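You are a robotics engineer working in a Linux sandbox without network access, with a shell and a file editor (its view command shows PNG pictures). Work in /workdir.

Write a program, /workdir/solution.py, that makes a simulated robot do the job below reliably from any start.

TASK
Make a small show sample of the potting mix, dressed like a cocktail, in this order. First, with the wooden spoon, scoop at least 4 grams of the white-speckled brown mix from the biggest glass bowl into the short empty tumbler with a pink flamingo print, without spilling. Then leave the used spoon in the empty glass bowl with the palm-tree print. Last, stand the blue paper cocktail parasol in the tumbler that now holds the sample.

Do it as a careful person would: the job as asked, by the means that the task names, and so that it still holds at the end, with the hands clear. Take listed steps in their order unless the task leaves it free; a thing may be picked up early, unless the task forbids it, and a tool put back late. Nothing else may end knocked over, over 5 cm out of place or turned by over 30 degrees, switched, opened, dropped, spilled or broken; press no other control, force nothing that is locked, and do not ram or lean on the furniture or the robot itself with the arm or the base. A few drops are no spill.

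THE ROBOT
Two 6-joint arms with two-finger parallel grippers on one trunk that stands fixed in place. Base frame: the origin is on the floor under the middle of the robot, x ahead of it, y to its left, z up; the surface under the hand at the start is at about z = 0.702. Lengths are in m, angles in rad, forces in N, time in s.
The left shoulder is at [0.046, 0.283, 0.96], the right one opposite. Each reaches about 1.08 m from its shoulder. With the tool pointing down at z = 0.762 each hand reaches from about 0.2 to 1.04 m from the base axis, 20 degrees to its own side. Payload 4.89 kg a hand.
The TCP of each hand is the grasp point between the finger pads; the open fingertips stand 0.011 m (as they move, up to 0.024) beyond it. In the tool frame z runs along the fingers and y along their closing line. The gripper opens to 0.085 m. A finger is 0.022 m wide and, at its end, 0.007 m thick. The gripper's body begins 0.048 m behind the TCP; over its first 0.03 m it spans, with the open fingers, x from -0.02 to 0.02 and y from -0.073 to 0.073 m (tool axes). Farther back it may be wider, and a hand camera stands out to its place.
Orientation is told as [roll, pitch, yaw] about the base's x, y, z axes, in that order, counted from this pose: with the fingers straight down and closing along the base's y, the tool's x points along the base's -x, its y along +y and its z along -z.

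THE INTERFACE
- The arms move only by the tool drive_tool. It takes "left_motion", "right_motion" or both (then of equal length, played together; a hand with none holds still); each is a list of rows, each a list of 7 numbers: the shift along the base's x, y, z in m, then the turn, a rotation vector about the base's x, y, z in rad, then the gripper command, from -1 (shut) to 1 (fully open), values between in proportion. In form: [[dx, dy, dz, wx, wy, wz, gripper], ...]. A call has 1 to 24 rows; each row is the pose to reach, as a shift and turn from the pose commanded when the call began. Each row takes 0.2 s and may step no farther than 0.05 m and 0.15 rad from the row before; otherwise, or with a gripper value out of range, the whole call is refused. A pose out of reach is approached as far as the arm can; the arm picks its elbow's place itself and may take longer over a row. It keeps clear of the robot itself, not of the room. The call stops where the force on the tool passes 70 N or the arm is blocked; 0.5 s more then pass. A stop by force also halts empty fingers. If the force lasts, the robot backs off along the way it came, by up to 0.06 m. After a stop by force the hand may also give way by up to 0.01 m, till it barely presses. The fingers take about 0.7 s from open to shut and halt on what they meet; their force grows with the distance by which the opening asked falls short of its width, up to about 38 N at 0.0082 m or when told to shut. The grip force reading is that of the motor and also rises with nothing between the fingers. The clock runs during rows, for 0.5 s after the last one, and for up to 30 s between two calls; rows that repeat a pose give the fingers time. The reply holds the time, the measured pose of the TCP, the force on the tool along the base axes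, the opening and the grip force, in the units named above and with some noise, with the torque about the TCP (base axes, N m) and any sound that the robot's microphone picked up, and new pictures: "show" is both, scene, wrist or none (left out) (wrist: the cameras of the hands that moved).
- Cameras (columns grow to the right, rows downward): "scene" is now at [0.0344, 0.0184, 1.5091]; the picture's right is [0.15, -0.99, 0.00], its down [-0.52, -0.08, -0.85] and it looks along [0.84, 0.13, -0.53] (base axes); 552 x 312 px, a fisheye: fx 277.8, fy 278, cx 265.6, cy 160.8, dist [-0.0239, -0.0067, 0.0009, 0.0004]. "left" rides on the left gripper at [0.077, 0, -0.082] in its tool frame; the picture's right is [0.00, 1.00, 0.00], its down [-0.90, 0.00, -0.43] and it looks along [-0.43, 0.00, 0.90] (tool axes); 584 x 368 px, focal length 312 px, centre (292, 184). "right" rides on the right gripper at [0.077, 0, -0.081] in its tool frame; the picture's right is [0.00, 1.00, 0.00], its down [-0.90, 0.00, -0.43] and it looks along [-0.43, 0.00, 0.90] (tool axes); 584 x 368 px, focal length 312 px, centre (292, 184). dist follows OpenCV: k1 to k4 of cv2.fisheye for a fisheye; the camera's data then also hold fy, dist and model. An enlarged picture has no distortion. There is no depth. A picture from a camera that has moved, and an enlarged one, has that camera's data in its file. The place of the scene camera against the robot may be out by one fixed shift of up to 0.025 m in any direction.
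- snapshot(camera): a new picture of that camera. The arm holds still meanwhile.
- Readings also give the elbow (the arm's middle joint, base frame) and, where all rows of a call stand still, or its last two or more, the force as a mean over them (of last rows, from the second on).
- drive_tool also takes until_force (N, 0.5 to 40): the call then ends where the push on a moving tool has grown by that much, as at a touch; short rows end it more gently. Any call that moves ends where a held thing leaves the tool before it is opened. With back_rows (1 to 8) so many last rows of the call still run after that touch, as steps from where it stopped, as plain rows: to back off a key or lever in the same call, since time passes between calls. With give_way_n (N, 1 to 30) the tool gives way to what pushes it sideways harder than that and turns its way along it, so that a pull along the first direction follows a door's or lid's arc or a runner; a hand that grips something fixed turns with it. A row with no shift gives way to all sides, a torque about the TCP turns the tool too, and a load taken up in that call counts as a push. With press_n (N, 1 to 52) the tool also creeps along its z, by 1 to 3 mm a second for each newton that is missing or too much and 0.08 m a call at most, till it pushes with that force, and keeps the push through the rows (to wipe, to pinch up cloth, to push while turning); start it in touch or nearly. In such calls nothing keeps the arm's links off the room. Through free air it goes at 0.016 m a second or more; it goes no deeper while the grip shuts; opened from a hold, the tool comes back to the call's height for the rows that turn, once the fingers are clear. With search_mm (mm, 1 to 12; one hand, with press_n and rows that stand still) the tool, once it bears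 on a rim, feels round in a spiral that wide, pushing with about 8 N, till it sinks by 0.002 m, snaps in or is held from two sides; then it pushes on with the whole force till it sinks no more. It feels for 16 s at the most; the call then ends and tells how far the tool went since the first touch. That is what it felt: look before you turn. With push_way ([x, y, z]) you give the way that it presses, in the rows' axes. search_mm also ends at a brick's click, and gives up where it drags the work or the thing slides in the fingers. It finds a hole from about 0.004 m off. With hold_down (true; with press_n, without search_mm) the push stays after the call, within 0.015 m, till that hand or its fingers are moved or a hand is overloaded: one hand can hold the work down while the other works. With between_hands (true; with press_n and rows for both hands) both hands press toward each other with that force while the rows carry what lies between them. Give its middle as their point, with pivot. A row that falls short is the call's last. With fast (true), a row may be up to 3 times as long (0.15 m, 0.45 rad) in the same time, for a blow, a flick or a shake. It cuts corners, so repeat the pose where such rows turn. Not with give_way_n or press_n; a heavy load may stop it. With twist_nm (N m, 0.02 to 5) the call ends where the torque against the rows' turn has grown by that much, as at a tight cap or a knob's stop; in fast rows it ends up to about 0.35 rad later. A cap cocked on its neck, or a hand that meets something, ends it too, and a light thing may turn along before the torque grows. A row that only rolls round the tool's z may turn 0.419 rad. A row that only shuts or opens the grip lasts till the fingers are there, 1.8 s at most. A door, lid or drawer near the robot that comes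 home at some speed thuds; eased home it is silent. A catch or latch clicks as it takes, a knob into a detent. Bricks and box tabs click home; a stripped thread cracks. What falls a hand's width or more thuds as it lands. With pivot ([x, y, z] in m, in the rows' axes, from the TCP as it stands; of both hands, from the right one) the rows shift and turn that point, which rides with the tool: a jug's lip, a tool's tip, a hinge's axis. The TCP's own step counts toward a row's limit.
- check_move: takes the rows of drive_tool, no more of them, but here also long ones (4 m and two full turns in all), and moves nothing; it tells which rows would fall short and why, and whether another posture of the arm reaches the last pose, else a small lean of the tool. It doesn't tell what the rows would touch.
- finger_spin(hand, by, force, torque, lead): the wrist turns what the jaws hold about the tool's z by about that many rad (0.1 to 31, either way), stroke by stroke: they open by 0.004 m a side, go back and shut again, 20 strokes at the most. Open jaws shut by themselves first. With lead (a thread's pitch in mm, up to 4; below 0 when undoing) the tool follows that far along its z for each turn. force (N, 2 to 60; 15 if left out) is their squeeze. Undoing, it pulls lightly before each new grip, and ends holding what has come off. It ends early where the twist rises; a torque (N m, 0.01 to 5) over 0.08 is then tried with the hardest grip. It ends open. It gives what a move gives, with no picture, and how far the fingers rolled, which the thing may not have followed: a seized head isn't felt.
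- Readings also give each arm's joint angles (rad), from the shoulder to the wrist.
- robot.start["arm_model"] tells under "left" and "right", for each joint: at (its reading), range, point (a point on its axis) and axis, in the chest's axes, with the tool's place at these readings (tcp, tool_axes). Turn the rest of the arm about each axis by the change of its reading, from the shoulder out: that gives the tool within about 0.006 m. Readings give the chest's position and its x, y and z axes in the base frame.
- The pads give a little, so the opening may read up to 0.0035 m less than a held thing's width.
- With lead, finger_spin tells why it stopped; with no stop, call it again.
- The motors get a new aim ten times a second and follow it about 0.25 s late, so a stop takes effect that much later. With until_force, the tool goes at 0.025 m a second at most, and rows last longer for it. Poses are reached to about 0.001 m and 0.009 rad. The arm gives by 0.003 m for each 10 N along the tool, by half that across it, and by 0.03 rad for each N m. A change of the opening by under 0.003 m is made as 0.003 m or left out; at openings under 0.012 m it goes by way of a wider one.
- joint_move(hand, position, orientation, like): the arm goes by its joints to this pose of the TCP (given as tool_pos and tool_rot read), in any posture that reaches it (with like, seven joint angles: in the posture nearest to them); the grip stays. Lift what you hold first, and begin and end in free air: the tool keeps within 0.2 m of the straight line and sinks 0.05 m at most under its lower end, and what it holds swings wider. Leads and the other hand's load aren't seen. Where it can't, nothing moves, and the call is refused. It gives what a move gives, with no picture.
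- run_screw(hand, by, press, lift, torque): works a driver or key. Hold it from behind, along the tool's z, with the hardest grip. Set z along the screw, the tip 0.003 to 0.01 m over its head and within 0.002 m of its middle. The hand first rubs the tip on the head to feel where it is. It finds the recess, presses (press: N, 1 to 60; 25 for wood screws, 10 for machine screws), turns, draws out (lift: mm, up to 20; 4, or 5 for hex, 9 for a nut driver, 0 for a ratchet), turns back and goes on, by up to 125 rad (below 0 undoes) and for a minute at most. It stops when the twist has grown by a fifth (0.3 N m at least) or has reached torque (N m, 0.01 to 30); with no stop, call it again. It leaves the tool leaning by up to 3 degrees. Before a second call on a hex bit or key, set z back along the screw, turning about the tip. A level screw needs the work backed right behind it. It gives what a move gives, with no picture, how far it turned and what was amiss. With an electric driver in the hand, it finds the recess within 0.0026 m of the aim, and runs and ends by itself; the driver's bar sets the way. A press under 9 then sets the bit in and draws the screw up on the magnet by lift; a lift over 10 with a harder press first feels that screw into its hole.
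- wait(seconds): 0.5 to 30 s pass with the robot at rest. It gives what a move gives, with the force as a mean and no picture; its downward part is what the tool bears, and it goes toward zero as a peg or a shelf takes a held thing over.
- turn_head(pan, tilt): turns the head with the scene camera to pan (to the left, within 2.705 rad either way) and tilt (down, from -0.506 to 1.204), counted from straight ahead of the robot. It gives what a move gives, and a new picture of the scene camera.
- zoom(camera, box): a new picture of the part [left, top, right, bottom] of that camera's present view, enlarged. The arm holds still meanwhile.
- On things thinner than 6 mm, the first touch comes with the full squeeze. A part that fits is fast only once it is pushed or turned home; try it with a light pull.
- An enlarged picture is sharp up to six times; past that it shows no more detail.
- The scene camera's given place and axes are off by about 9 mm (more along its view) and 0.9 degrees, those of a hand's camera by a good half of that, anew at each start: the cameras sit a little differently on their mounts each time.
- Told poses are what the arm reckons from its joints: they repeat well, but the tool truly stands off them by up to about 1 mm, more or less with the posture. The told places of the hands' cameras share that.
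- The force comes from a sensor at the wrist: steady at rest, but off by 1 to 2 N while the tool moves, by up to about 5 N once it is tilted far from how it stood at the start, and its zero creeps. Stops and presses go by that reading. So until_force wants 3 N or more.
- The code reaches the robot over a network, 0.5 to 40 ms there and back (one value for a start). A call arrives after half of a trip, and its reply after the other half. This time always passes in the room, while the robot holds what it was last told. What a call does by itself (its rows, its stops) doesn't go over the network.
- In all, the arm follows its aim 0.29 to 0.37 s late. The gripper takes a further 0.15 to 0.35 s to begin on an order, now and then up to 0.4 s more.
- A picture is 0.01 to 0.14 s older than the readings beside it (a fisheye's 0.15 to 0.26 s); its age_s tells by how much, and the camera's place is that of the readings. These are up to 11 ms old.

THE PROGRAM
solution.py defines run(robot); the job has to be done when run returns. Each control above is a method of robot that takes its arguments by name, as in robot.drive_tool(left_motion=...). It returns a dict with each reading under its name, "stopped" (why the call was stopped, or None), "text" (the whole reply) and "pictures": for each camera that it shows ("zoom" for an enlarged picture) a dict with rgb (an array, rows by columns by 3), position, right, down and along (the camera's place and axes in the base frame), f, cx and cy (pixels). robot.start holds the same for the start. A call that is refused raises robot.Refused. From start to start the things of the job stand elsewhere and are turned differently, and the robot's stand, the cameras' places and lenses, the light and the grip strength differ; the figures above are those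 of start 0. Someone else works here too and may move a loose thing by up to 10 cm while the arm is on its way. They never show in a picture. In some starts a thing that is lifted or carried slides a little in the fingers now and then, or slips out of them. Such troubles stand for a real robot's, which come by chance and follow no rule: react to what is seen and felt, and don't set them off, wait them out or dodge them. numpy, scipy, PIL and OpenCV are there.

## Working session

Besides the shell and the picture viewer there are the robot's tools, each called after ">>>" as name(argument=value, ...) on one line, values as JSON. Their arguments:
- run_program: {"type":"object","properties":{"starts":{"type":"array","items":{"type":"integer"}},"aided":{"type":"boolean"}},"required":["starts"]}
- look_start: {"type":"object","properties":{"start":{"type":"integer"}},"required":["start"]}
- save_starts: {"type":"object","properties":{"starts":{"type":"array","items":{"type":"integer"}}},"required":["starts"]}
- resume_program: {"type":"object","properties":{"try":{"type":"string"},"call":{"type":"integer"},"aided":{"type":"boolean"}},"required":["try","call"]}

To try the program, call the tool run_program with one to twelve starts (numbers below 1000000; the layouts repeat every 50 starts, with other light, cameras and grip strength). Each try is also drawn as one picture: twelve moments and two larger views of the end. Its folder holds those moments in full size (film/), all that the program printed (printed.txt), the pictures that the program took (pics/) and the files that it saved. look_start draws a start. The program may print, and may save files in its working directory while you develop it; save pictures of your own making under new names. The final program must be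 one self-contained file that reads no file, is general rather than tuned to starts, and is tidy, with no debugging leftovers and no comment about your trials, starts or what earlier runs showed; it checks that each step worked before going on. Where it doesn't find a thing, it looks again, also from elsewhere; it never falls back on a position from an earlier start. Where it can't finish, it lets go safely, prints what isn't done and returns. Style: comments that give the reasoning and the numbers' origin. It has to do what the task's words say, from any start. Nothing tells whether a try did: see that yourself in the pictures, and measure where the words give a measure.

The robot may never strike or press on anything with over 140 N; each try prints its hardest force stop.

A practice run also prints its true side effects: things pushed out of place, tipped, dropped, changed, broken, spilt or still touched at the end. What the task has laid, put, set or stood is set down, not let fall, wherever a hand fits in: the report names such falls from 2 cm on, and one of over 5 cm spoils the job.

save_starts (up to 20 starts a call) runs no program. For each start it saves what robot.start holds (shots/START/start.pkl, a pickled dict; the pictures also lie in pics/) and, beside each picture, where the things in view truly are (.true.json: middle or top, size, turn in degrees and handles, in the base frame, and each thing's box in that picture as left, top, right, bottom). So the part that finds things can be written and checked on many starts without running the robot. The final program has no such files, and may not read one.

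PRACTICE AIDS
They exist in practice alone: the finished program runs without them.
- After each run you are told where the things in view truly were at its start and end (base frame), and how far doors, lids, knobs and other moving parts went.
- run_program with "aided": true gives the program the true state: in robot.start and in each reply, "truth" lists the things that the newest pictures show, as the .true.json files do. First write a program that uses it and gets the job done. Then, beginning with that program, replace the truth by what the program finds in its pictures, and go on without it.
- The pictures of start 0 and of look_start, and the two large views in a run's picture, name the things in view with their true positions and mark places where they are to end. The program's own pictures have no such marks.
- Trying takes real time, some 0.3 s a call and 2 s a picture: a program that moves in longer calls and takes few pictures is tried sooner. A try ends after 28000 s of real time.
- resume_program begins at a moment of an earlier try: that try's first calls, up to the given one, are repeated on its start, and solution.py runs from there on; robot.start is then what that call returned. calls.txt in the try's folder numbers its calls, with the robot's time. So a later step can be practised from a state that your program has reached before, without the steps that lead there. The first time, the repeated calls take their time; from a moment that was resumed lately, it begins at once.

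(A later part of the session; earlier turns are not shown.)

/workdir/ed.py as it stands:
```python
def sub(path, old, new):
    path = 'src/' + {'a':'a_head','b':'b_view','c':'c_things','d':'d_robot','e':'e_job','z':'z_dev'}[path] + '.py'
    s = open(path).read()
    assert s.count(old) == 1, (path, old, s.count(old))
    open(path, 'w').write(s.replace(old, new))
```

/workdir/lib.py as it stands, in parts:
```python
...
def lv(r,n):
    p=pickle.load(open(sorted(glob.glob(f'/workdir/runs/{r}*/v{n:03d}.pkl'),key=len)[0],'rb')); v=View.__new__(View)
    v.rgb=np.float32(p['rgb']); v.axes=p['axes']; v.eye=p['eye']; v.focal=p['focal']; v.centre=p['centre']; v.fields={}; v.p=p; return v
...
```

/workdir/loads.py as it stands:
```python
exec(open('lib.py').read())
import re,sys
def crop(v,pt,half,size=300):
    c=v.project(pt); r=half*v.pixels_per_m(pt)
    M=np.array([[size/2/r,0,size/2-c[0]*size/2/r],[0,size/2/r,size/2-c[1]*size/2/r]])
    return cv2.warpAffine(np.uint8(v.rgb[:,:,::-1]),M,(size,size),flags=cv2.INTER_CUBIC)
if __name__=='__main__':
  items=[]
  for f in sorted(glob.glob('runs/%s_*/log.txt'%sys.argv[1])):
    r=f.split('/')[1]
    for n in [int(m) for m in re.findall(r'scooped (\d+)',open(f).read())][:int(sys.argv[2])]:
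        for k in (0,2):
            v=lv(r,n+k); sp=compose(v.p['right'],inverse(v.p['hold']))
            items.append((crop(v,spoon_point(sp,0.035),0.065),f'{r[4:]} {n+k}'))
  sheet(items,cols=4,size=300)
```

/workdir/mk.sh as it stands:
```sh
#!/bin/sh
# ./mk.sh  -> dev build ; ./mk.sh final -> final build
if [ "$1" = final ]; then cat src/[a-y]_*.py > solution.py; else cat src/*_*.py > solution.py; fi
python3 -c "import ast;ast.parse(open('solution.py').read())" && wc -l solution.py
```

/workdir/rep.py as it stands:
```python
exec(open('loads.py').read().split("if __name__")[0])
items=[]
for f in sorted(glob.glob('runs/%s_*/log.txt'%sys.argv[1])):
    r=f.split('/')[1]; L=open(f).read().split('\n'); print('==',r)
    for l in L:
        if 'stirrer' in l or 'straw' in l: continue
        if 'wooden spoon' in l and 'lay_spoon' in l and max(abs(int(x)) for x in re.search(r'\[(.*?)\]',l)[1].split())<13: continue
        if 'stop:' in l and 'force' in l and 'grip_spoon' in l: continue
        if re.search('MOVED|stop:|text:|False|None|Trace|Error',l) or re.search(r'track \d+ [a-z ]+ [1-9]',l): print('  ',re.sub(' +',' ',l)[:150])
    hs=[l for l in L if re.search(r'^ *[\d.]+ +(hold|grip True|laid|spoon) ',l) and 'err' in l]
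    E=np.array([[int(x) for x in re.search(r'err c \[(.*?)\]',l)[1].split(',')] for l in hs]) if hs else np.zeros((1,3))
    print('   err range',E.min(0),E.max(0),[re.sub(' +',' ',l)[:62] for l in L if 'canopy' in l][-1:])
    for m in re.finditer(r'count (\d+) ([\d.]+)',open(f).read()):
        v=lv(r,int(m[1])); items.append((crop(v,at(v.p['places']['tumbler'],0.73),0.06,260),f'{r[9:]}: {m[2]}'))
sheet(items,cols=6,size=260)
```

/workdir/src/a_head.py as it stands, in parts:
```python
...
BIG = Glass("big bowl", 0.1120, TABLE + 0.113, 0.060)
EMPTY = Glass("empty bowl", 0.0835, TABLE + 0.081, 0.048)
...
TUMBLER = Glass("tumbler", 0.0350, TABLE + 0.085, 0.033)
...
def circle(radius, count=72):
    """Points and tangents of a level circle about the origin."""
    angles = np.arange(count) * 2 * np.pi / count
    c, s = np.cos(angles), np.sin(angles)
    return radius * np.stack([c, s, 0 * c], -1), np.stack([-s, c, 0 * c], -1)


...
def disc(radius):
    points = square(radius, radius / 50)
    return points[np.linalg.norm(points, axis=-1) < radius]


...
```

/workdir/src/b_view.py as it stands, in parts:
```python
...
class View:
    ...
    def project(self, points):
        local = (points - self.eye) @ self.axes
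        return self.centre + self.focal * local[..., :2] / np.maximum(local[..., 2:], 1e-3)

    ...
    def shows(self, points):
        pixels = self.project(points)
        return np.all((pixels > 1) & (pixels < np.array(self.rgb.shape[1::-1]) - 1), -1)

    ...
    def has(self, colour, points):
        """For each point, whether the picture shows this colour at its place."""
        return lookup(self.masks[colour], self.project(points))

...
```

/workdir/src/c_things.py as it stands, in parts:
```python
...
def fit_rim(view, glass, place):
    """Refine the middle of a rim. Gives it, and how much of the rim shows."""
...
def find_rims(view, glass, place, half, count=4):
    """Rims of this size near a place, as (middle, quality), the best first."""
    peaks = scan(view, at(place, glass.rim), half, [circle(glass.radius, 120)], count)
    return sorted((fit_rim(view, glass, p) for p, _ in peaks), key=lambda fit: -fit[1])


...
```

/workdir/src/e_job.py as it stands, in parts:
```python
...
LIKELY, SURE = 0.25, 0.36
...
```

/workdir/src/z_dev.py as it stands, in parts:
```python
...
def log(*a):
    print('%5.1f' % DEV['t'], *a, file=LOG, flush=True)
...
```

View /workdir/view/a.png

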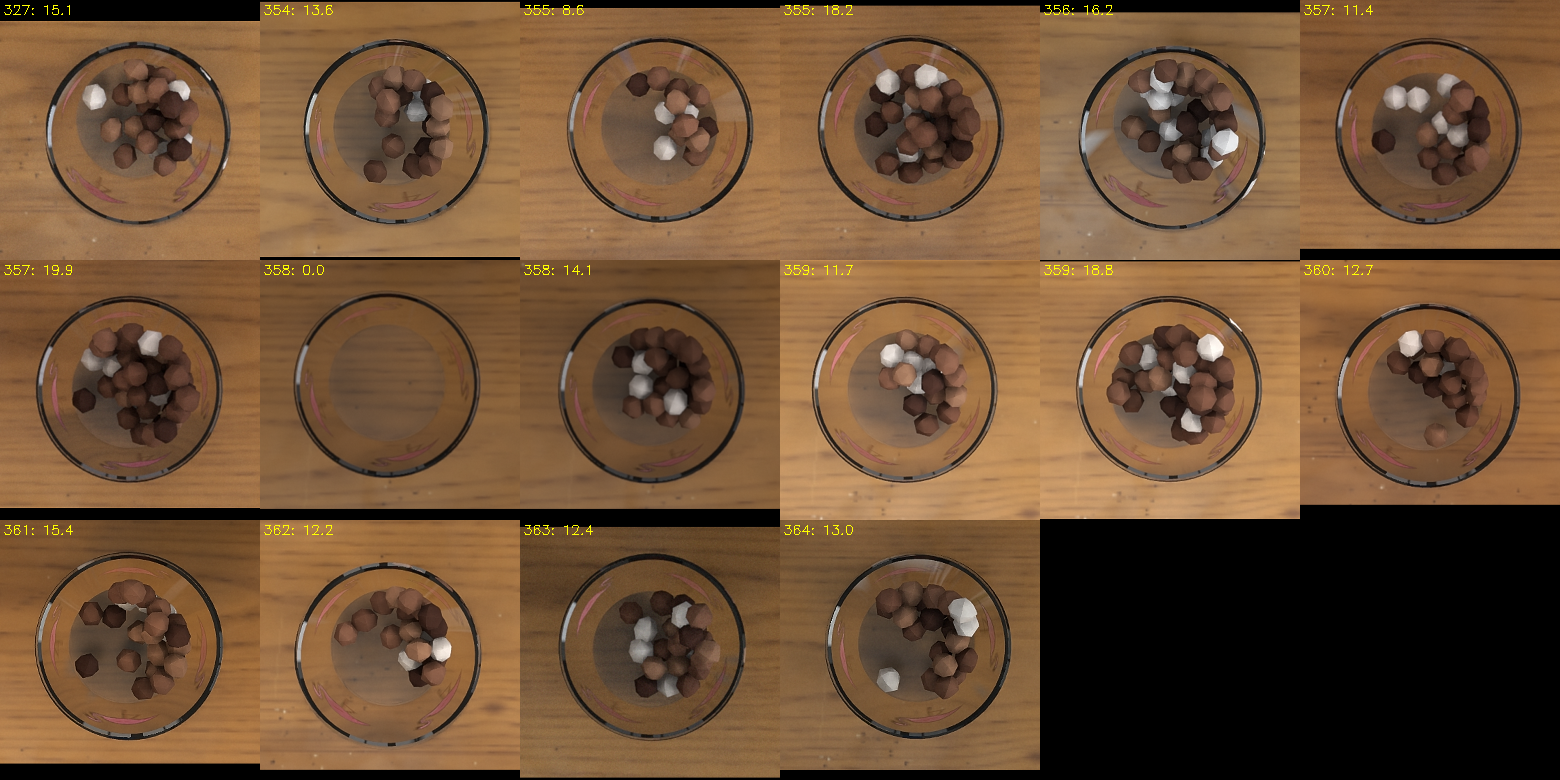

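>>> run_program(starts=[365,366,367,368,369,370,371,372,373,374,375,376], aided=true)

```text
start 365: the program ran to its end; ended at 249 s after 313 calls; force stops 0; side effects: none; picture: runs/098_start365/film.png
truly, at the start (base frame, m): wooden spoon middle [0.545, -0.165, 0.71], turned 88.0 degrees; big palm-print bowl middle [0.9, -0.106, 0.758], turned -90.0 degrees; flamingo tumbler middle [0.37, -0.064, 0.745], turned -128.0 degrees; medium palm-print bowl middle [0.675, -0.175, 0.742], turned -85.0 degrees; paper cocktail parasol middle [0.921, 0.119, 0.83], turned -85.0 degrees; potted climbing plant middle [0.79, -0.37, 0.815], turned -90.0 degrees; small nursery pot middle [0.595, -0.42, 0.744], turned -90.0 degrees; flour scoop middle [0.565, 0.13, 0.723], turned -86.0 degrees; plain glass tumbler middle [0.615, 0.325, 0.745], turned -20.0 degrees; small flamingo bowl middle [0.71, 0.195, 0.738], turned -35.0 degrees; palm-print tumbler middle [0.74, 0.335, 0.745], turned 0.0 degrees; small palm-print bowl middle [0.725, 0.025, 0.738], turned -70.0 degrees; kitchen scale middle [0.635, -0.625, 0.711], turned -90.0 degrees; flamingo tumbler middle [0.979, -0.26, 0.745], turned -90.0 degrees
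truly, at the end (base frame, m): wooden spoon middle [0.599, -0.194, 0.789], turned 15.0 degrees; big palm-print bowl middle [0.9, -0.106, 0.758], turned -90.0 degrees; flamingo tumbler middle [0.37, -0.064, 0.745], turned -128.0 degrees; medium palm-print bowl middle [0.675, -0.175, 0.742], turned -85.0 degrees; paper cocktail parasol middle [0.348, -0.077, 0.76], turned -86.0 degrees; small nursery pot middle [0.595, -0.42, 0.744], turned -90.0 degrees
truly, parts that move: left table drawer slides from 0 (shut) to 300 (open) mm: 0 at the start, 0 to 0 on the way, 0 at the end; pull-out reading board slides from 0 (shut) to 150 (open) mm: 150 at the start, 150 to 150 on the way, 150 at the end
count 13.1
Done.

start 366: the program ran to its end; ended at 253 s after 313 calls; force stops 0; side effects: none; picture: runs/098_start366/film.png
truly, at the start (base frame, m): wooden spoon middle [0.545, -0.115, 0.71], turned 88.0 degrees; big palm-print bowl middle [0.9, -0.055, 0.758], turned -90.0 degrees; flamingo tumbler middle [0.434, 0.053, 0.745], turned -92.0 degrees; medium palm-print bowl middle [0.675, -0.125, 0.742], turned -85.0 degrees; paper cocktail parasol middle [0.921, 0.17, 0.83], turned -85.0 degrees; small flamingo bowl middle [0.71, 0.245, 0.738], turned -35.0 degrees; plain glass tumbler middle [0.615, 0.375, 0.745], turned -20.0 degrees; palm-print tumbler middle [0.74, 0.385, 0.745], turned 0.0 degrees; flour scoop middle [0.565, 0.18, 0.723], turned -86.0 degrees; potted climbing plant middle [0.79, -0.32, 0.815], turned -90.0 degrees; small palm-print bowl middle [0.725, 0.075, 0.738], turned -70.0 degrees; small nursery pot middle [0.595, -0.37, 0.744], turned -90.0 degrees; potted tradescantia middle [0.909, 0.309, 0.863], turned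 -90.0 degrees; tall flamingo glass middle [0.929, 0.171, 0.782], turned -90.0 degrees
truly, at the end (base frame, m): wooden spoon middle [0.602, -0.152, 0.789], turned 19.0 degrees; big palm-print bowl middle [0.9, -0.055, 0.758], turned -90.0 degrees; flamingo tumbler middle [0.434, 0.053, 0.745], turned -92.0 degrees; medium palm-print bowl middle [0.675, -0.125, 0.742], turned -85.0 degrees; paper cocktail parasol middle [0.412, 0.04, 0.76], turned -85.0 degrees; small nursery pot middle [0.595, -0.37, 0.744], turned -90.0 degrees; plain glass tumbler middle [0.615, 0.375, 0.745], turned -20.0 degrees
truly, parts that move: kitchen scale tare button slides from 0 (shut) to 2 (open) mm: -0 at the start, -0 to -0 on the way, -0 at the end; left table drawer slides from 0 (shut) to 300 (open) mm: 0 at the start, 0 to 0 on the way, 0 at the end; pull-out reading board slides from 0 (shut) to 150 (open) mm: 150 at the start, 150 to 150 on the way, 150 at the end
count 13.9
Done.

start 367: the program ran to its end; ended at 296 s after 369 calls; force stops 0; side effects: none; picture: runs/098_start367/film.png
truly, at the start (base frame, m): wooden spoon middle [0.545, -0.165, 0.71], turned 88.0 degrees; big palm-print bowl middle [0.9, -0.106, 0.758], turned -90.0 degrees; flamingo tumbler middle [0.442, -0.047, 0.745], turned -22.0 degrees; medium palm-print bowl middle [0.675, -0.175, 0.742], turned -85.0 degrees; paper cocktail parasol middle [0.921, 0.119, 0.83], turned -85.0 degrees; flour scoop middle [0.565, 0.13, 0.723], turned -86.0 degrees; plain glass tumbler middle [0.615, 0.325, 0.745], turned -20.0 degrees; small flamingo bowl middle [0.71, 0.195, 0.738], turned -35.0 degrees; small nursery pot middle [0.595, -0.42, 0.744], turned -90.0 degrees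; palm-print tumbler middle [0.74, 0.335, 0.745], turned 0.0 degrees; small palm-print bowl middle [0.725, 0.025, 0.738], turned -70.0 degrees; potted climbing plant middle [0.79, -0.37, 0.815], turned -90.0 degrees; potted tradescantia middle [0.909, 0.258, 0.863], turned -90.0 degrees; tall flamingo glass middle [0.929, 0.12, 0.782], turned -90.0 degrees
truly, at the end (base frame, m): wooden spoon middle [0.6, -0.196, 0.789], turned 15.0 degrees; big palm-print bowl middle [0.9, -0.106, 0.758], turned -90.0 degrees; flamingo tumbler middle [0.442, -0.047, 0.745], turned -22.0 degrees; medium palm-print bowl middle [0.675, -0.175, 0.742], turned -85.0 degrees; paper cocktail parasol middle [0.422, -0.061, 0.76], turned -84.0 degrees; small nursery pot middle [0.595, -0.42, 0.744], turned -90.0 degrees
truly, parts that move: left table drawer slides from 0 (shut) to 300 (open) mm: 0 at the start, 0 to 0 on the way, 0 at the end; right table drawer slides from 0 (shut) to 300 (open) mm: 0 at the start, 0 to 0 on the way, 0 at the end; pull-out reading board slides from 0 (shut) to 150 (open) mm: 150 at the start, 150 to 150 on the way, 150 at the end
count 0.2
count 15.8
Done.

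start 368: the program ran to its end; ended at 348 s after 397 calls; force stops 0; side effects: none; picture: runs/098_start368/film.png
truly, at the start (base frame, m): wooden spoon middle [0.545, -0.165, 0.71], turned 88.0 degrees; big palm-print bowl middle [0.9, -0.106, 0.758], turned -90.0 degrees; flamingo tumbler middle [0.331, -0.028, 0.745], turned 107.0 degrees; medium palm-print bowl middle [0.675, -0.175, 0.742], turned -85.0 degrees; paper cocktail parasol middle [0.921, 0.119, 0.83], turned -85.0 degrees; small nursery pot middle [0.595, -0.42, 0.744], turned -90.0 degrees; flour scoop middle [0.565, 0.13, 0.723], turned -86.0 degrees; potted climbing plant middle [0.79, -0.37, 0.815], turned -90.0 degrees; small flamingo bowl middle [0.71, 0.195, 0.738], turned -35.0 degrees; small palm-print bowl middle [0.725, 0.025, 0.738], turned -70.0 degrees; plain glass tumbler middle [0.615, 0.325, 0.745], turned -20.0 degrees; palm-print tumbler middle [0.74, 0.335, 0.745], turned 0.0 degrees; kitchen scale middle [0.635, -0.625, 0.711], turned -90.0 degrees; kitchen scale tare button middle [0.549, -0.68, 0.721], slid to -0.0 (shut 0.0, open 0.002); left table drawer middle [0.455, 0.007, 0.597], slid to 0.0 (shut 0.0, open 0.3); tall flamingo glass middle [0.929, 0.12, 0.782], turned -90.0 degrees
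truly, at the end (base frame, m): wooden spoon middle [0.6, -0.196, 0.789], turned 14.0 degrees; big palm-print bowl middle [0.9, -0.106, 0.758], turned -90.0 degrees; flamingo tumbler middle [0.331, -0.028, 0.745], turned 107.0 degrees; medium palm-print bowl middle [0.675, -0.175, 0.742], turned -85.0 degrees; paper cocktail parasol middle [0.307, -0.033, 0.759], turned -87.0 degrees; small nursery pot middle [0.595, -0.42, 0.744], turned -90.0 degrees
truly, parts that move: kitchen scale tare button slides from 0 (shut) to 2 (open) mm: -0 at the start, -0 to -0 on the way, -0 at the end; left table drawer slides from 0 (shut) to 300 (open) mm: 0 at the start, 0 to 0 on the way, 0 at the end; right table drawer slides from 0 (shut) to 300 (open) mm: 0 at the start, 0 to 0 on the way, 0 at the end
count 11.1
count 20.3
Done.

start 369: the program ran to its end; ended at 348 s after 398 calls; force stops 0; side effects: none; picture: runs/098_start369/film.png
truly, at the start (base frame, m): wooden spoon middle [0.495, -0.165, 0.71], turned 88.0 degrees; big palm-print bowl middle [0.85, -0.105, 0.758], turned -90.0 degrees; flamingo tumbler middle [0.308, -0.058, 0.745], turned -37.0 degrees; medium palm-print bowl middle [0.625, -0.175, 0.742], turned -85.0 degrees; paper cocktail parasol middle [0.871, 0.12, 0.83], turned -85.0 degrees; flour scoop middle [0.515, 0.13, 0.723], turned -86.0 degrees; small flamingo bowl middle [0.66, 0.195, 0.738], turned -35.0 degrees; plain glass tumbler middle [0.565, 0.325, 0.745], turned -20.0 degrees; small nursery pot middle [0.545, -0.42, 0.744], turned -90.0 degrees; small palm-print bowl middle [0.675, 0.025, 0.738], turned -70.0 degrees; potted climbing plant middle [0.74, -0.37, 0.815], turned -90.0 degrees; palm-print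 tumbler middle [0.69, 0.335, 0.745], turned 0.0 degrees; potted tradescantia middle [0.859, 0.259, 0.863], turned -90.0 degrees; tall flamingo glass middle [0.879, 0.121, 0.782], turned -90.0 degrees
truly, at the end (base frame, m): wooden spoon middle [0.55, -0.196, 0.789], turned 15.0 degrees; big palm-print bowl middle [0.85, -0.105, 0.758], turned -90.0 degrees; flamingo tumbler middle [0.308, -0.058, 0.745], turned -37.0 degrees; medium palm-print bowl middle [0.625, -0.175, 0.742], turned -85.0 degrees; paper cocktail parasol middle [0.288, -0.073, 0.76], turned -83.0 degrees; small nursery pot middle [0.545, -0.42, 0.744], turned -90.0 degrees; plain glass tumbler middle [0.565, 0.325, 0.745], turned -20.0 degrees
truly, parts that move: left table drawer slides from 0 (shut) to 300 (open) mm: 0 at the start, 0 to 0 on the way, 0 at the end; pull-out reading board slides from 0 (shut) to 150 (open) mm: 150 at the start, 150 to 150 on the way, 150 at the end
count 10.5
count 17.2
Done.

start 370: the program ran to its end; ended at 253 s after 318 calls; force stops 0; side effects: none; picture: runs/098_start370/film.png
truly, at the start (base frame, m): wooden spoon middle [0.595, -0.165, 0.71], turned 88.0 degrees; big palm-print bowl middle [0.95, -0.105, 0.758], turned -90.0 degrees; flamingo tumbler middle [0.468, -0.083, 0.745], turned 29.0 degrees; medium palm-print bowl middle [0.725, -0.175, 0.742], turned -85.0 degrees; paper cocktail parasol middle [0.971, 0.12, 0.83], turned -85.0 degrees; small flamingo bowl middle [0.76, 0.195, 0.738], turned -35.0 degrees; flour scoop middle [0.615, 0.13, 0.723], turned -86.0 degrees; plain glass tumbler middle [0.665, 0.325, 0.745], turned -20.0 degrees; small nursery pot middle [0.645, -0.42, 0.744], turned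 -90.0 degrees; palm-print tumbler middle [0.79, 0.335, 0.745], turned 0.0 degrees; small palm-print bowl middle [0.775, 0.025, 0.738], turned -70.0 degrees; flamingo stirrer middle [0.988, 0.129, 0.808], turned -89.0 degrees; potted climbing plant middle [0.84, -0.37, 0.815], turned -90.0 degrees; spotted paper straw middle [0.992, 0.115, 0.825], turned -88.0 degrees; potted tradescantia middle [0.959, 0.259, 0.863], turned -90.0 degrees; tall flamingo glass middle [0.979, 0.121, 0.782], turned -90.0 degrees
truly, at the end (base frame, m): wooden spoon middle [0.651, -0.194, 0.788], turned 14.0 degrees; big palm-print bowl middle [0.95, -0.105, 0.758], turned -90.0 degrees; flamingo tumbler middle [0.468, -0.083, 0.745], turned 29.0 degrees; medium palm-print bowl middle [0.725, -0.175, 0.742], turned -85.0 degrees; paper cocktail parasol middle [0.447, -0.095, 0.76], turned -85.0 degrees
truly, parts that move: left table drawer slides from 0 (shut) to 300 (open) mm: 0 at the start, 0 to 0 on the way, 0 at the end; right table drawer slides from 0 (shut) to 300 (open) mm: 0 at the start, 0 to 0 on the way, 0 at the end; pull-out reading board slides from 0 (shut) to 150 (open) mm: 150 at the start, 150 to 150 on the way, 150 at the end
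count 15.9
Done.

start 371: the program ran to its end; ended at 261 s after 314 calls; force stops 0; side effects: none; picture: runs/098_start371/film.png
truly, at the start (base frame, m): wooden spoon middle [0.495, -0.115, 0.71], turned 88.0 degrees; big palm-print bowl middle [0.85, -0.056, 0.758], turned -90.0 degrees; flamingo tumbler middle [0.321, -0.015, 0.745], turned -104.0 degrees; medium palm-print bowl middle [0.625, -0.125, 0.742], turned -85.0 degrees; paper cocktail parasol middle [0.871, 0.169, 0.83], turned -85.0 degrees; potted climbing plant middle [0.74, -0.32, 0.815], turned -90.0 degrees; flour scoop middle [0.515, 0.18, 0.723], turned -86.0 degrees; small nursery pot middle [0.545, -0.37, 0.744], turned -90.0 degrees; small flamingo bowl middle [0.66, 0.245, 0.738], turned -35.0 degrees; plain glass tumbler middle [0.565, 0.375, 0.745], turned -20.0 degrees; small palm-print bowl middle [0.675, 0.075, 0.738], turned -70.0 degrees; palm-print tumbler middle [0.69, 0.385, 0.745], turned 0.0 degrees; kitchen scale middle [0.585, -0.575, 0.711], turned -90.0 degrees
truly, at the end (base frame, m): wooden spoon middle [0.552, -0.153, 0.789], turned 20.0 degrees; big palm-print bowl middle [0.85, -0.056, 0.758], turned -90.0 degrees; flamingo tumbler middle [0.321, -0.015, 0.745], turned -104.0 degrees; medium palm-print bowl middle [0.625, -0.125, 0.742], turned -85.0 degrees; paper cocktail parasol middle [0.299, -0.026, 0.76], turned -85.0 degrees; small nursery pot middle [0.545, -0.37, 0.744], turned -90.0 degrees; plain glass tumbler middle [0.565, 0.375, 0.745], turned -20.0 degrees; kitchen scale tare button middle [0.499, -0.63, 0.721], slid to -0.0 (shut 0.0, open 0.002)
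truly, parts that move: left table drawer slides from 0 (shut) to 300 (open) mm: 0 at the start, 0 to 0 on the way, 0 at the end; pull-out reading board slides from 0 (shut) to 150 (open) mm: 150 at the start, 150 to 150 on the way, 150 at the end; kitchen scale tare button slides from 0 (shut) to 2 (open) mm: -0 at the start, -0 to -0 on the way, -0 at the end
count 13.3
Done.

start 372: the program ran to its end; ended at 345 s after 403 calls; force stops 0; side effects: none; picture: runs/098_start372/film.png
truly, at the start (base frame, m): wooden spoon middle [0.595, -0.115, 0.71], turned 88.0 degrees; big palm-print bowl middle [0.95, -0.056, 0.758], turned -90.0 degrees; flamingo tumbler middle [0.37, -0.001, 0.745], turned -80.0 degrees; medium palm-print bowl middle [0.725, -0.125, 0.742], turned -85.0 degrees; paper cocktail parasol middle [0.971, 0.169, 0.83], turned -85.0 degrees; small nursery pot middle [0.645, -0.37, 0.744], turned -90.0 degrees; potted climbing plant middle [0.84, -0.32, 0.815], turned -90.0 degrees; flour scoop middle [0.615, 0.18, 0.723], turned -86.0 degrees; plain glass tumbler middle [0.665, 0.375, 0.745], turned -20.0 degrees; small flamingo bowl middle [0.76, 0.245, 0.738], turned -35.0 degrees
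truly, at the end (base frame, m): wooden spoon middle [0.65, -0.148, 0.789], turned 19.0 degrees; big palm-print bowl middle [0.95, -0.056, 0.758], turned -90.0 degrees; flamingo tumbler middle [0.37, -0.001, 0.745], turned -80.0 degrees; medium palm-print bowl middle [0.725, -0.125, 0.742], turned -85.0 degrees; paper cocktail parasol middle [0.349, -0.015, 0.76], turned -85.0 degrees
truly, parts that move: left table drawer slides from 0 (shut) to 300 (open) mm: 0 at the start, 0 to 0 on the way, 0 at the end; right table drawer slides from 0 (shut) to 300 (open) mm: 0 at the start, 0 to 0 on the way, 0 at the end
count 8.3
count 16.0
Done.

start 373: the program ran to its end; ended at 271 s after 339 calls; force stops 0; side effects: none; picture: runs/098_start373/film.png
truly, at the start (base frame, m): wooden spoon middle [0.545, -0.115, 0.71], turned 88.0 degrees; big palm-print bowl middle [0.9, -0.056, 0.758], turned -90.0 degrees; flamingo tumbler middle [0.417, 0.034, 0.745], turned -131.0 degrees; medium palm-print bowl middle [0.675, -0.125, 0.742], turned -85.0 degrees; paper cocktail parasol middle [0.921, 0.169, 0.83], turned -85.0 degrees; potted climbing plant middle [0.79, -0.32, 0.815], turned -90.0 degrees; small nursery pot middle [0.595, -0.37, 0.744], turned -90.0 degrees; flour scoop middle [0.565, 0.18, 0.723], turned -86.0 degrees; plain glass tumbler middle [0.615, 0.375, 0.745], turned -20.0 degrees; small flamingo bowl middle [0.71, 0.245, 0.738], turned -35.0 degrees; small palm-print bowl middle [0.725, 0.075, 0.738], turned -70.0 degrees
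truly, at the end (base frame, m): wooden spoon middle [0.656, -0.18, 0.789], turned 14.0 degrees; big palm-print bowl middle [0.9, -0.056, 0.758], turned -90.0 degrees; flamingo tumbler middle [0.417, 0.034, 0.745], turned -131.0 degrees; medium palm-print bowl middle [0.731, -0.159, 0.742], turned -83.0 degrees; paper cocktail parasol middle [0.396, 0.02, 0.76], turned -84.0 degrees; small nursery pot middle [0.595, -0.37, 0.744], turned -90.0 degrees; plain glass tumbler middle [0.615, 0.375, 0.745], turned -20.0 degrees
truly, parts that move: kitchen scale tare button slides from 0 (shut) to 2 (open) mm: -0 at the start, -0 to -0 on the way, -0 at the end; left table drawer slides from 0 (shut) to 300 (open) mm: 0 at the start, 0 to 0 on the way, 0 at the end; right table drawer slides from 0 (shut) to 300 (open) mm: 0 at the start, 0 to 0 on the way, 0 at the end; pull-out reading board slides from 0 (shut) to 150 (open) mm: 150 at the start, 150 to 150 on the way, 150 at the end
count 13.3
Done.

start 374: the program ran to its end; ended at 250 s after 313 calls; force stops 0; side effects: none; picture: runs/098_start374/film.png
truly, at the start (base frame, m): wooden spoon middle [0.495, -0.165, 0.71], turned 88.0 degrees; big palm-print bowl middle [0.85, -0.106, 0.758], turned -90.0 degrees; flamingo tumbler middle [0.331, -0.001, 0.745], turned 174.0 degrees; medium palm-print bowl middle [0.625, -0.175, 0.742], turned -85.0 degrees; paper cocktail parasol middle [0.871, 0.119, 0.83], turned -85.0 degrees; potted climbing plant middle [0.74, -0.37, 0.815], turned -90.0 degrees; small nursery pot middle [0.545, -0.42, 0.744], turned -90.0 degrees; flour scoop middle [0.515, 0.13, 0.723], turned -86.0 degrees; small flamingo bowl middle [0.66, 0.195,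 0.738], turned -35.0 degrees; small palm-print bowl middle [0.675, 0.025, 0.738], turned -70.0 degrees; plain glass tumbler middle [0.565, 0.325, 0.745], turned -20.0 degrees; flamingo tumbler middle [0.929, -0.26, 0.745], turned -90.0 degrees; flamingo stirrer middle [0.888, 0.129, 0.808], turned -89.0 degrees; kitchen scale middle [0.585, -0.625, 0.711], turned -90.0 degrees; palm-print tumbler middle [0.69, 0.335, 0.745], turned 0.0 degrees; spotted paper straw middle [0.892, 0.115, 0.825], turned -88.0 degrees
truly, at the end (base frame, m): wooden spoon middle [0.551, -0.196, 0.789], turned 16.0 degrees; big palm-print bowl middle [0.85, -0.106, 0.758], turned -90.0 degrees; flamingo tumbler middle [0.331, -0.001, 0.745], turned 174.0 degrees; medium palm-print bowl middle [0.625, -0.175, 0.742], turned -85.0 degrees; paper cocktail parasol middle [0.311, -0.016, 0.76], turned -84.0 degrees; small nursery pot middle [0.545, -0.42, 0.744], turned -90.0 degrees; plain glass tumbler middle [0.565, 0.325, 0.745], turned -20.0 degrees
truly, parts that move: left table drawer slides from 0 (shut) to 300 (open) mm: 0 at the start, 0 to 0 on the way, 0 at the end; pull-out reading board slides from 0 (shut) to 150 (open) mm: 150 at the start, 150 to 150 on the way, 150 at the end
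count 16.8
Done.

start 375: the program ran to its end; ended at 255 s after 313 calls; force stops 0; side effects: none; picture: runs/098_start375/film.png
truly, at the start (base frame, m): wooden spoon middle [0.545, -0.115, 0.71], turned 88.0 degrees; big palm-print bowl middle [0.9, -0.056, 0.758], turned -90.0 degrees; flamingo tumbler middle [0.342, 0.027, 0.745], turned 54.0 degrees; medium palm-print bowl middle [0.675, -0.125, 0.742], turned -85.0 degrees; paper cocktail parasol middle [0.921, 0.169, 0.83], turned -85.0 degrees; plain glass tumbler middle [0.615, 0.375, 0.745], turned -20.0 degrees; small flamingo bowl middle [0.71, 0.245, 0.738], turned -35.0 degrees; flour scoop middle [0.565, 0.18, 0.723], turned -86.0 degrees; potted climbing plant middle [0.79, -0.32, 0.815], turned -90.0 degrees; palm-print tumbler middle [0.74, 0.385, 0.745], turned 0.0 degrees; small nursery pot middle [0.595, -0.37, 0.744], turned -90.0 degrees; small palm-print bowl middle [0.725, 0.075, 0.738], turned -70.0 degrees; potted tradescantia middle [0.909, 0.308, 0.863], turned -90.0 degrees
truly, at the end (base frame, m): wooden spoon middle [0.604, -0.151, 0.789], turned 19.0 degrees; big palm-print bowl middle [0.9, -0.056, 0.758], turned -90.0 degrees; flamingo tumbler middle [0.342, 0.027, 0.745], turned 54.0 degrees; medium palm-print bowl middle [0.677, -0.125, 0.742], turned -85.0 degrees; paper cocktail parasol middle [0.322, 0.012, 0.76], turned -84.0 degrees; small nursery pot middle [0.595, -0.37, 0.744], turned -90.0 degrees; plain glass tumbler middle [0.615, 0.375, 0.745], turned -20.0 degrees
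truly, parts that move: kitchen scale tare button slides from 0 (shut) to 2 (open) mm: -0 at the start, -0 to -0 on the way, -0 at the end; left table drawer slides from 0 (shut) to 300 (open) mm: 0 at the start, 0 to 0 on the way, 0 at the end; right table drawer slides from 0 (shut) to 300 (open) mm: 0 at the start, 0 to 0 on the way, 0 at the end; pull-out reading board slides from 0 (shut) to 150 (open) mm: 150 at the start, 150 to 150 on the way, 150 at the end
count 12.2
Done.

start 376: the program ran to its end; ended at 279 s after 355 calls; force stops 0; side effects: none; picture: runs/098_start376/film.png
truly, at the start (base frame, m): wooden spoon middle [0.427, -0.085, 0.71], turned -70.0 degrees; big palm-print bowl middle [0.85, -0.006, 0.758], turned -90.0 degrees; flamingo tumbler middle [0.263, 0.011, 0.745], turned -56.0 degrees; medium palm-print bowl middle [0.625, -0.075, 0.742], turned -85.0 degrees; paper cocktail parasol middle [0.871, 0.219, 0.83], turned -85.0 degrees; palm-print tumbler middle [0.69, 0.435, 0.745], turned 0.0 degrees; small flamingo bowl middle [0.66, 0.295, 0.738], turned -35.0 degrees; flamingo stirrer middle [0.888, 0.229, 0.808], turned -89.0 degrees; potted tradescantia middle [0.859, 0.359, 0.863], turned -90.0 degrees; plain glass tumbler middle [0.565, 0.425, 0.745], turned -20.0 degrees; spotted paper straw middle [0.892, 0.215, 0.825], turned -88.0 degrees; potted climbing plant middle [0.74, -0.27, 0.815], turned -90.0 degrees; tall flamingo glass middle [0.879, 0.22, 0.782], turned -90.0 degrees; small nursery pot middle [0.545, -0.32, 0.744], turned -90.0 degrees; flour scoop middle [0.515, 0.23, 0.723], turned -86.0 degrees; small palm-print bowl middle [0.675, 0.125, 0.738], turned -70.0 degrees
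truly, at the end (base frame, m): wooden spoon middle [0.554, -0.108, 0.789], turned 25.0 degrees; big palm-print bowl middle [0.85, -0.006, 0.758], turned -90.0 degrees; flamingo tumbler middle [0.263, 0.011, 0.745], turned -56.0 degrees; medium palm-print bowl middle [0.625, -0.075, 0.742], turned -85.0 degrees; paper cocktail parasol middle [0.243, -0.004, 0.76], turned -86.0 degrees; plain glass tumbler middle [0.565, 0.425, 0.745], turned -20.0 degrees; small nursery pot middle [0.545, -0.32, 0.744], turned -90.0 degrees; kitchen scale tare button middle [0.499, -0.58, 0.721], slid to -0.0 (shut 0.0, open 0.002)
truly, parts that move: kitchen scale tare button slides from 0 (shut) to 2 (open) mm: -0 at the start, -0 to -0 on the way, -0 at the end; left table drawer slides from 0 (shut) to 300 (open) mm: 0 at the start, 0 to 0 on the way, 0 at the end; right table drawer slides from 0 (shut) to 300 (open) mm: 0 at the start, 0 to 0 on the way, 0 at the end; pull-out reading board slides from 0 (shut) to 150 (open) mm: 150 at the start, 150 to 150 on the way, 150 at the end
count 14.3
Done.
```

```bash
cd /workdir && python3 rep.py 098 | grep -v 'None q\|force .*lay_spoon\|force stand_parasol>set_parasol\|thud'; grep -rn "0\.3[0-9] g\|gram\| g " --include=*.txt -l . | head; grep -l "spil" -r runs --include=*.txt | head
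```

```text
== 098_start365
   err range [-3 -3 -5] [3 0 3] ['242.6 canopy 60 2 [339 -79 791] 10.0 11 miss 0.2 [-5 2 0]']
== 098_start366
   err range [-3 -1 -6] [5 2 4] ['247.4 canopy 60 2 [407 38 790] 10.9 12 miss 0.3 [-3 -2 2]']
== 098_start367
    55.2 stop: stopped in row 4 (right hand): the held fill_tumbler>take_spoon_to_work>carry_spoon
   err range [-5 -1 -6] [2 2 1] ['289.8 canopy 72 2 [418 -65 788] 11.6 14 miss 0.3 [0 0 3]']
== 098_start368
   336.8 * MOVED paper cocktail parasol [-6 7 -2] tilt 16 stand_parasol>set_parasol
   err range [-7 -3 -5] [6 0 2] ['342.4 canopy 77 2 [299 -29 788] 10.7 16 miss 0.2 [-2 -3 2]']
== 098_start369
   341.7 track 78 tumbler 4 q 0.42 [1 2]
   err range [-3 -1 -5] [3 0 1] ['341.7 canopy 77 2 [281 -77 789] 9.8 13 miss 0.4 [-1 3 2]']
== 098_start370
   err range [-3 -1 -6] [2 1 1] ['246.9 canopy 60 2 [440 -98 790] 12.7 14 miss 0.2 [ 2 -1 2]']
== 098_start371
   err range [-4 -1 -5] [7 1 2] ['255.5 canopy 61 2 [291 -27 789] 10.2 13 miss 0.3 [-1 -3 3]']
== 098_start372
   err range [-4 -2 -7] [5 1 2] ['339.0 canopy 77 2 [342 -18 790] 10.2 12 miss 0.2 [1 3 2]']
== 098_start373
    48.1 * MOVED medium palm-print bowl [ 56 -34 0] tilt 0 fill_tumbler>take_spoon_to_work>carry_spoon>grip_spoon>close_in
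    48.1 track 12 empty bowl 59 q 0.43 [-6 3]
    48.1 still 12 False
    49.3 grip False [-250 18] 0.0 [0 0] -0.0 0.0277
    67.6 track 15 empty bowl 5 q 0.39 [-2 0]
   err range [-2 -2 -5] [6 0 2] ['265.5 canopy 65 2 [388 15 789] 10.6 11 miss 0.3 [4 1 2]']
== 098_start374
   238.9 * MOVED paper cocktail parasol [-4 -2 0] tilt 13 stand_parasol>set_parasol
   err range [-3 -1 -4] [2 1 3] ['244.6 canopy 60 2 [305 -21 787] 11.1 13 miss 0.2 [2 1 4]']
== 098_start375
    57.8 * MOVED wooden spoon [4 0 0] tilt 2 fill_tumbler>take_spoon_to_work>carry_spoon>grip_spoon
   201.1 * MOVED medium palm-print bowl [2 0 0] tilt 0 leave_spoon>carry_spoon>lay_spoon
   249.8 track 61 tumbler 4 q 0.43 [3 1]
   err range [ -8  -2 -12] [5 4 0] ['249.8 canopy 60 2 [316 7 789] 9.8 12 miss 0.3 [-2 -2 3]']
== 098_start376
    47.5 track 12 empty bowl 92 q 0.37 [77 47]
    47.5 still 12 False
    48.8 grip False [-220 18] 0.0 [0 0] -0.0 0.0277
   102.1 track 26 empty bowl 91 q 0.58 [-1 -1]
   102.1 still 26 False
   102.1 grip False [-145 6] 36.0 [0 0] -0.0 0.028
   err range [-1 -1 -5] [9 1 1] ['273.3 canopy 69 2 [239 -9 787] 11.4 12 miss 0.5 [-1 0 4]']
```

View /workdir/view/a.png

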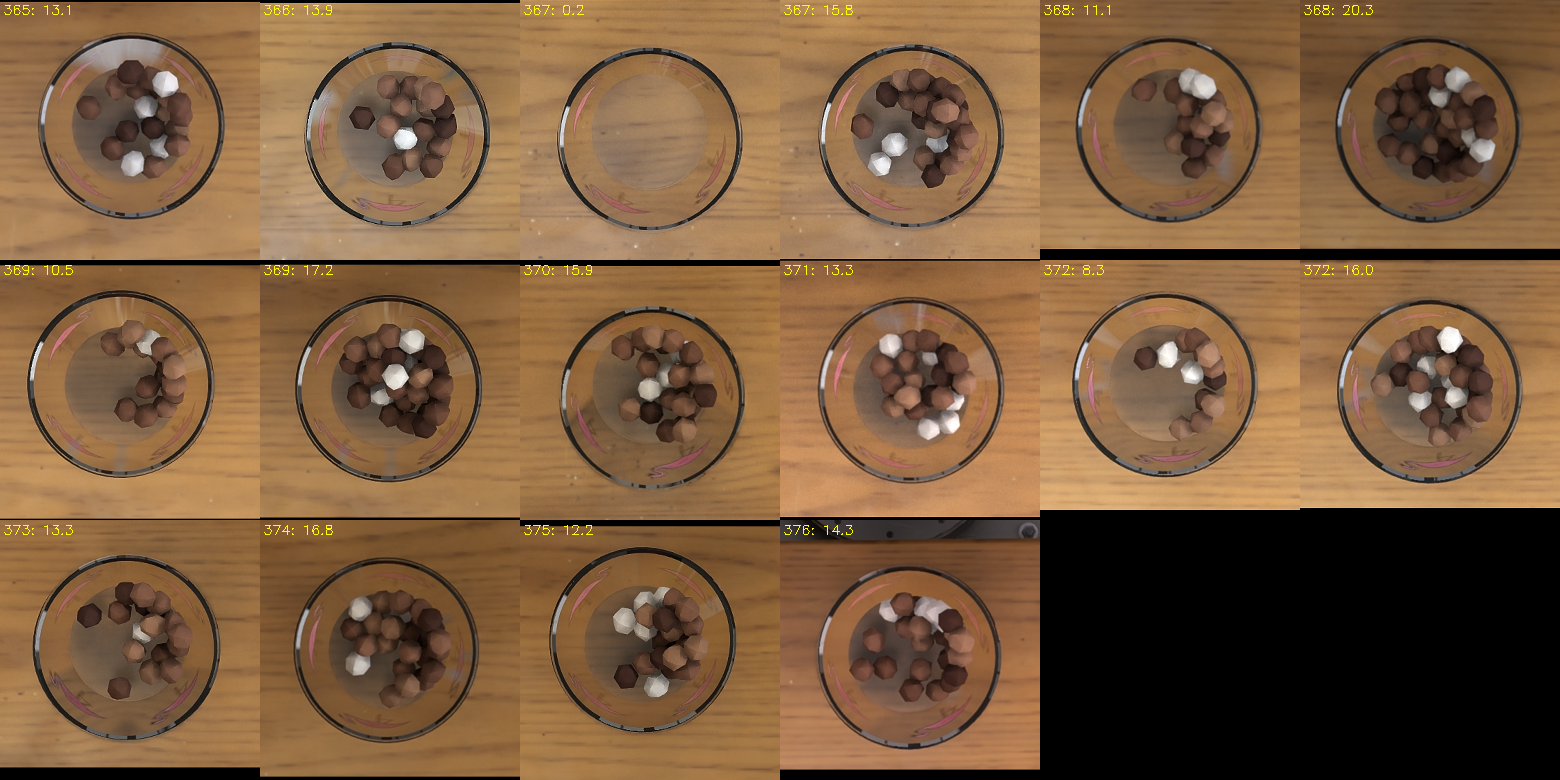

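```bash
cd /workdir && cat loads.py | head -40; cat > t47.py <<'EOF'
exec(open('loads.py').read().split("if __name__")[0])
r='098_start376'
v=lv(r,12); old=v.p['places']['empty bowl']
print(old, fit_rim(v,EMPTY,old), find_rims(v,EMPTY,old,0.12))
im=np.uint8(v.rgb).copy()
for p,c in ((old,(0,255,0)),(find_rims(v,EMPTY,old,0.12)[0][0],(255,0,0))):
    for q in v.project(p+circle(EMPTY.radius,40)[0]): cv2.circle(im,tuple(int(x) for x in q),1,c,-1)
from PIL import Image
Image.fromarray(im).save('view/b.png'); print(im.shape)
EOF
python3 t47.py; for f in runs/09[0-8]_*/log.txt runs/08*/log.txt; do grep -H "track" $f | awk -v f=$f '{ if (match($0,/\[ *-?[0-9]+ +-?[0-9]+\]/)) { s=substr($0,RSTART+1,RLENGTH-2); split(s,a," "); if ((a[1]^2+a[2]^2>400) && $0 !~ /None| 0\.0 q/) print $0 } }'; done | head -40
```

```text
exec(open('lib.py').read())
import re,sys
def crop(v,pt,half,size=300):
    c=v.project(pt); r=half*v.pixels_per_m(pt)
    M=np.array([[size/2/r,0,size/2-c[0]*size/2/r],[0,size/2/r,size/2-c[1]*size/2/r]])
    return cv2.warpAffine(np.uint8(v.rgb[:,:,::-1]),M,(size,size),flags=cv2.INTER_CUBIC)
if __name__=='__main__':
  items=[]
  for f in sorted(glob.glob('runs/%s_*/log.txt'%sys.argv[1])):
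    r=f.split('/')[1]
    for n in [int(m) for m in re.findall(r'scooped (\d+)',open(f).read())][:int(sys.argv[2])]:
        for k in (0,2):
            v=lv(r,n+k); sp=compose(v.p['right'],inverse(v.p['hold']))
            items.append((crop(v,spoon_point(sp,0.035),0.065),f'{r[4:]} {n+k}'))
  sheet(items,cols=4,size=300)
[ 0.623 -0.076  0.783] (array([ 0.628, -0.071,  0.783]), 0.052148915840148025) [(array([ 0.702, -0.028,  0.783]), 0.3651177514750956), (array([ 0.622, -0.177,  0.783]), 0.1600914826700077), (array([ 0.551, -0.058,  0.783]), 0.15679854048454836), (array([ 0.719, -0.189,  0.783]), 0.14687921092511327)]
(552, 552, 3)
runs/097_start327/log.txt: 45.9   track 11 empty bowl 9 q 0.59 [-48  12]
runs/098_start376/log.txt: 47.5   track 12 empty bowl 92 q 0.37 [77 47]
runs/085_start319/log.txt:317.2   track 89 tumbler 36 q 0.37 [103 -60]
runs/085_start319/log.txt:318.6   track 91 tumbler 43 q 0.38 [134 -90]
```

View /workdir/view/b.png

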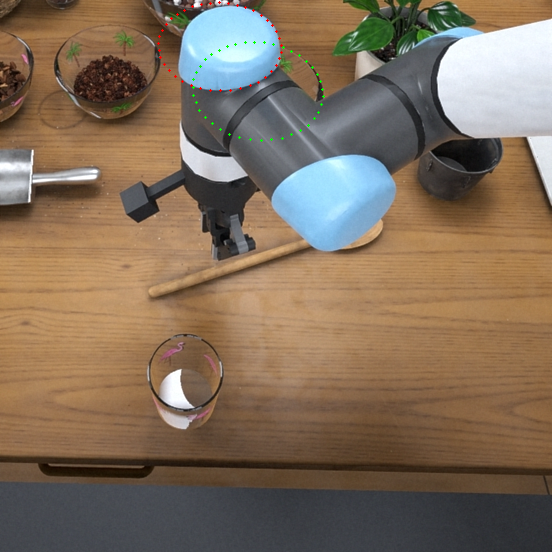

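```bash
cd /workdir && cat > t48.py <<'EOF'
exec(open('loads.py').read().split("if __name__")[0])
G={g.name:g for g in (BIG,EMPTY,TUMBLER)}
out=[]
for f in sorted(glob.glob('runs/09[678]_*/log.txt')+glob.glob('runs/085_*/log.txt')):
    r=f.split('/')[1]
    for k,m in enumerate(re.finditer(r'track (\d+) ([a-z ]+) (\S+) q ([\d.]+) \[ *(-?\d+) +(-?\d+)\]',open(f).read())):
        n,g,mv,q=int(m[1]),G[m[2]],m[3],float(m[4])
        if mv=='None' or q<0.36 or (mv=='0.0' and k%3): continue
        try: v=lv(r,n)
        except Exception: continue
        p=v.p['places'][g.name]
        if mv!='0.0': p=find_rims(v,g,p,0.12)[0][0]
        d=p+disc(g.radius); d=d[v.shows(d)]
        out.append((g.name,mv,r,n,q,(v.has('wood',d)+v.has('brown',d)).mean(),(v.has('wood',p+disc(g.radius))+v.has('brown',p+disc(g.radius))).mean(),int(m[5]),int(m[6])))
for name in G:
    s=np.array([o[6] for o in out if o[0]==name]); print(name,len(s),np.percentile(s,[0,1,5,25,50]).round(2))
for o in out:
    if (o[1]!='0.0' and float(o[1])>8) or o[6]<0.25: print(o[:5],'%.2f %.2f'%o[5:7],o[7:])
EOF
python3 t48.py
```

```text
big bowl 276 [0.27 0.32 0.35 0.44 0.5 ]
empty bowl 394 [0.11 0.65 0.84 0.9  0.9 ]
tumbler 195 [0.   0.27 0.47 0.7  0.85]
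('empty bowl', '60', '085_start312', 13, 0.37) 0.57 0.57 (-1, 0)
('empty bowl', '58', '085_start318', 12, 0.45) 0.82 0.82 (-2, 0)
('tumbler', '36', '085_start319', 89, 0.37) 0.00 0.00 (103, -60)
('tumbler', '43', '085_start319', 91, 0.38) 0.00 0.00 (134, -90)
('empty bowl', '77', '096_start322', 19, 0.38) 0.90 0.87 (1, 1)
('empty bowl', '9', '097_start327', 11, 0.59) 0.91 0.91 (-48, 12)
('empty bowl', '79', '097_start327', 12, 0.37) 0.95 0.63 (2, -3)
('empty bowl', '59', '098_start373', 12, 0.43) 0.84 0.84 (-6, 3)
('empty bowl', '92', '098_start376', 12, 0.37) 0.11 0.11 (77, 47)
('empty bowl', '91', '098_start376', 26, 0.58) 0.91 0.91 (-1, -1)
```

```bash
cd /workdir && cat > p3.py <<'EOF'
from ed import sub
sub('e', '''        if quality < SURE:
            return None
        self.places[glass] = new
''', '''        # An arm's round cap can pass for a rim. But through a glass's opening,
        # a quarter or more of what shows is table or mix.
        opening = new + disc(glass.radius)
        if quality < SURE or np.mean(view.has("wood", opening) + view.has("brown", opening)) < 0.2:
            return None
        self.places[glass] = new
''')
EOF
python3 p3.py; ./mk.sh
```

```text
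1621 solution.py
```

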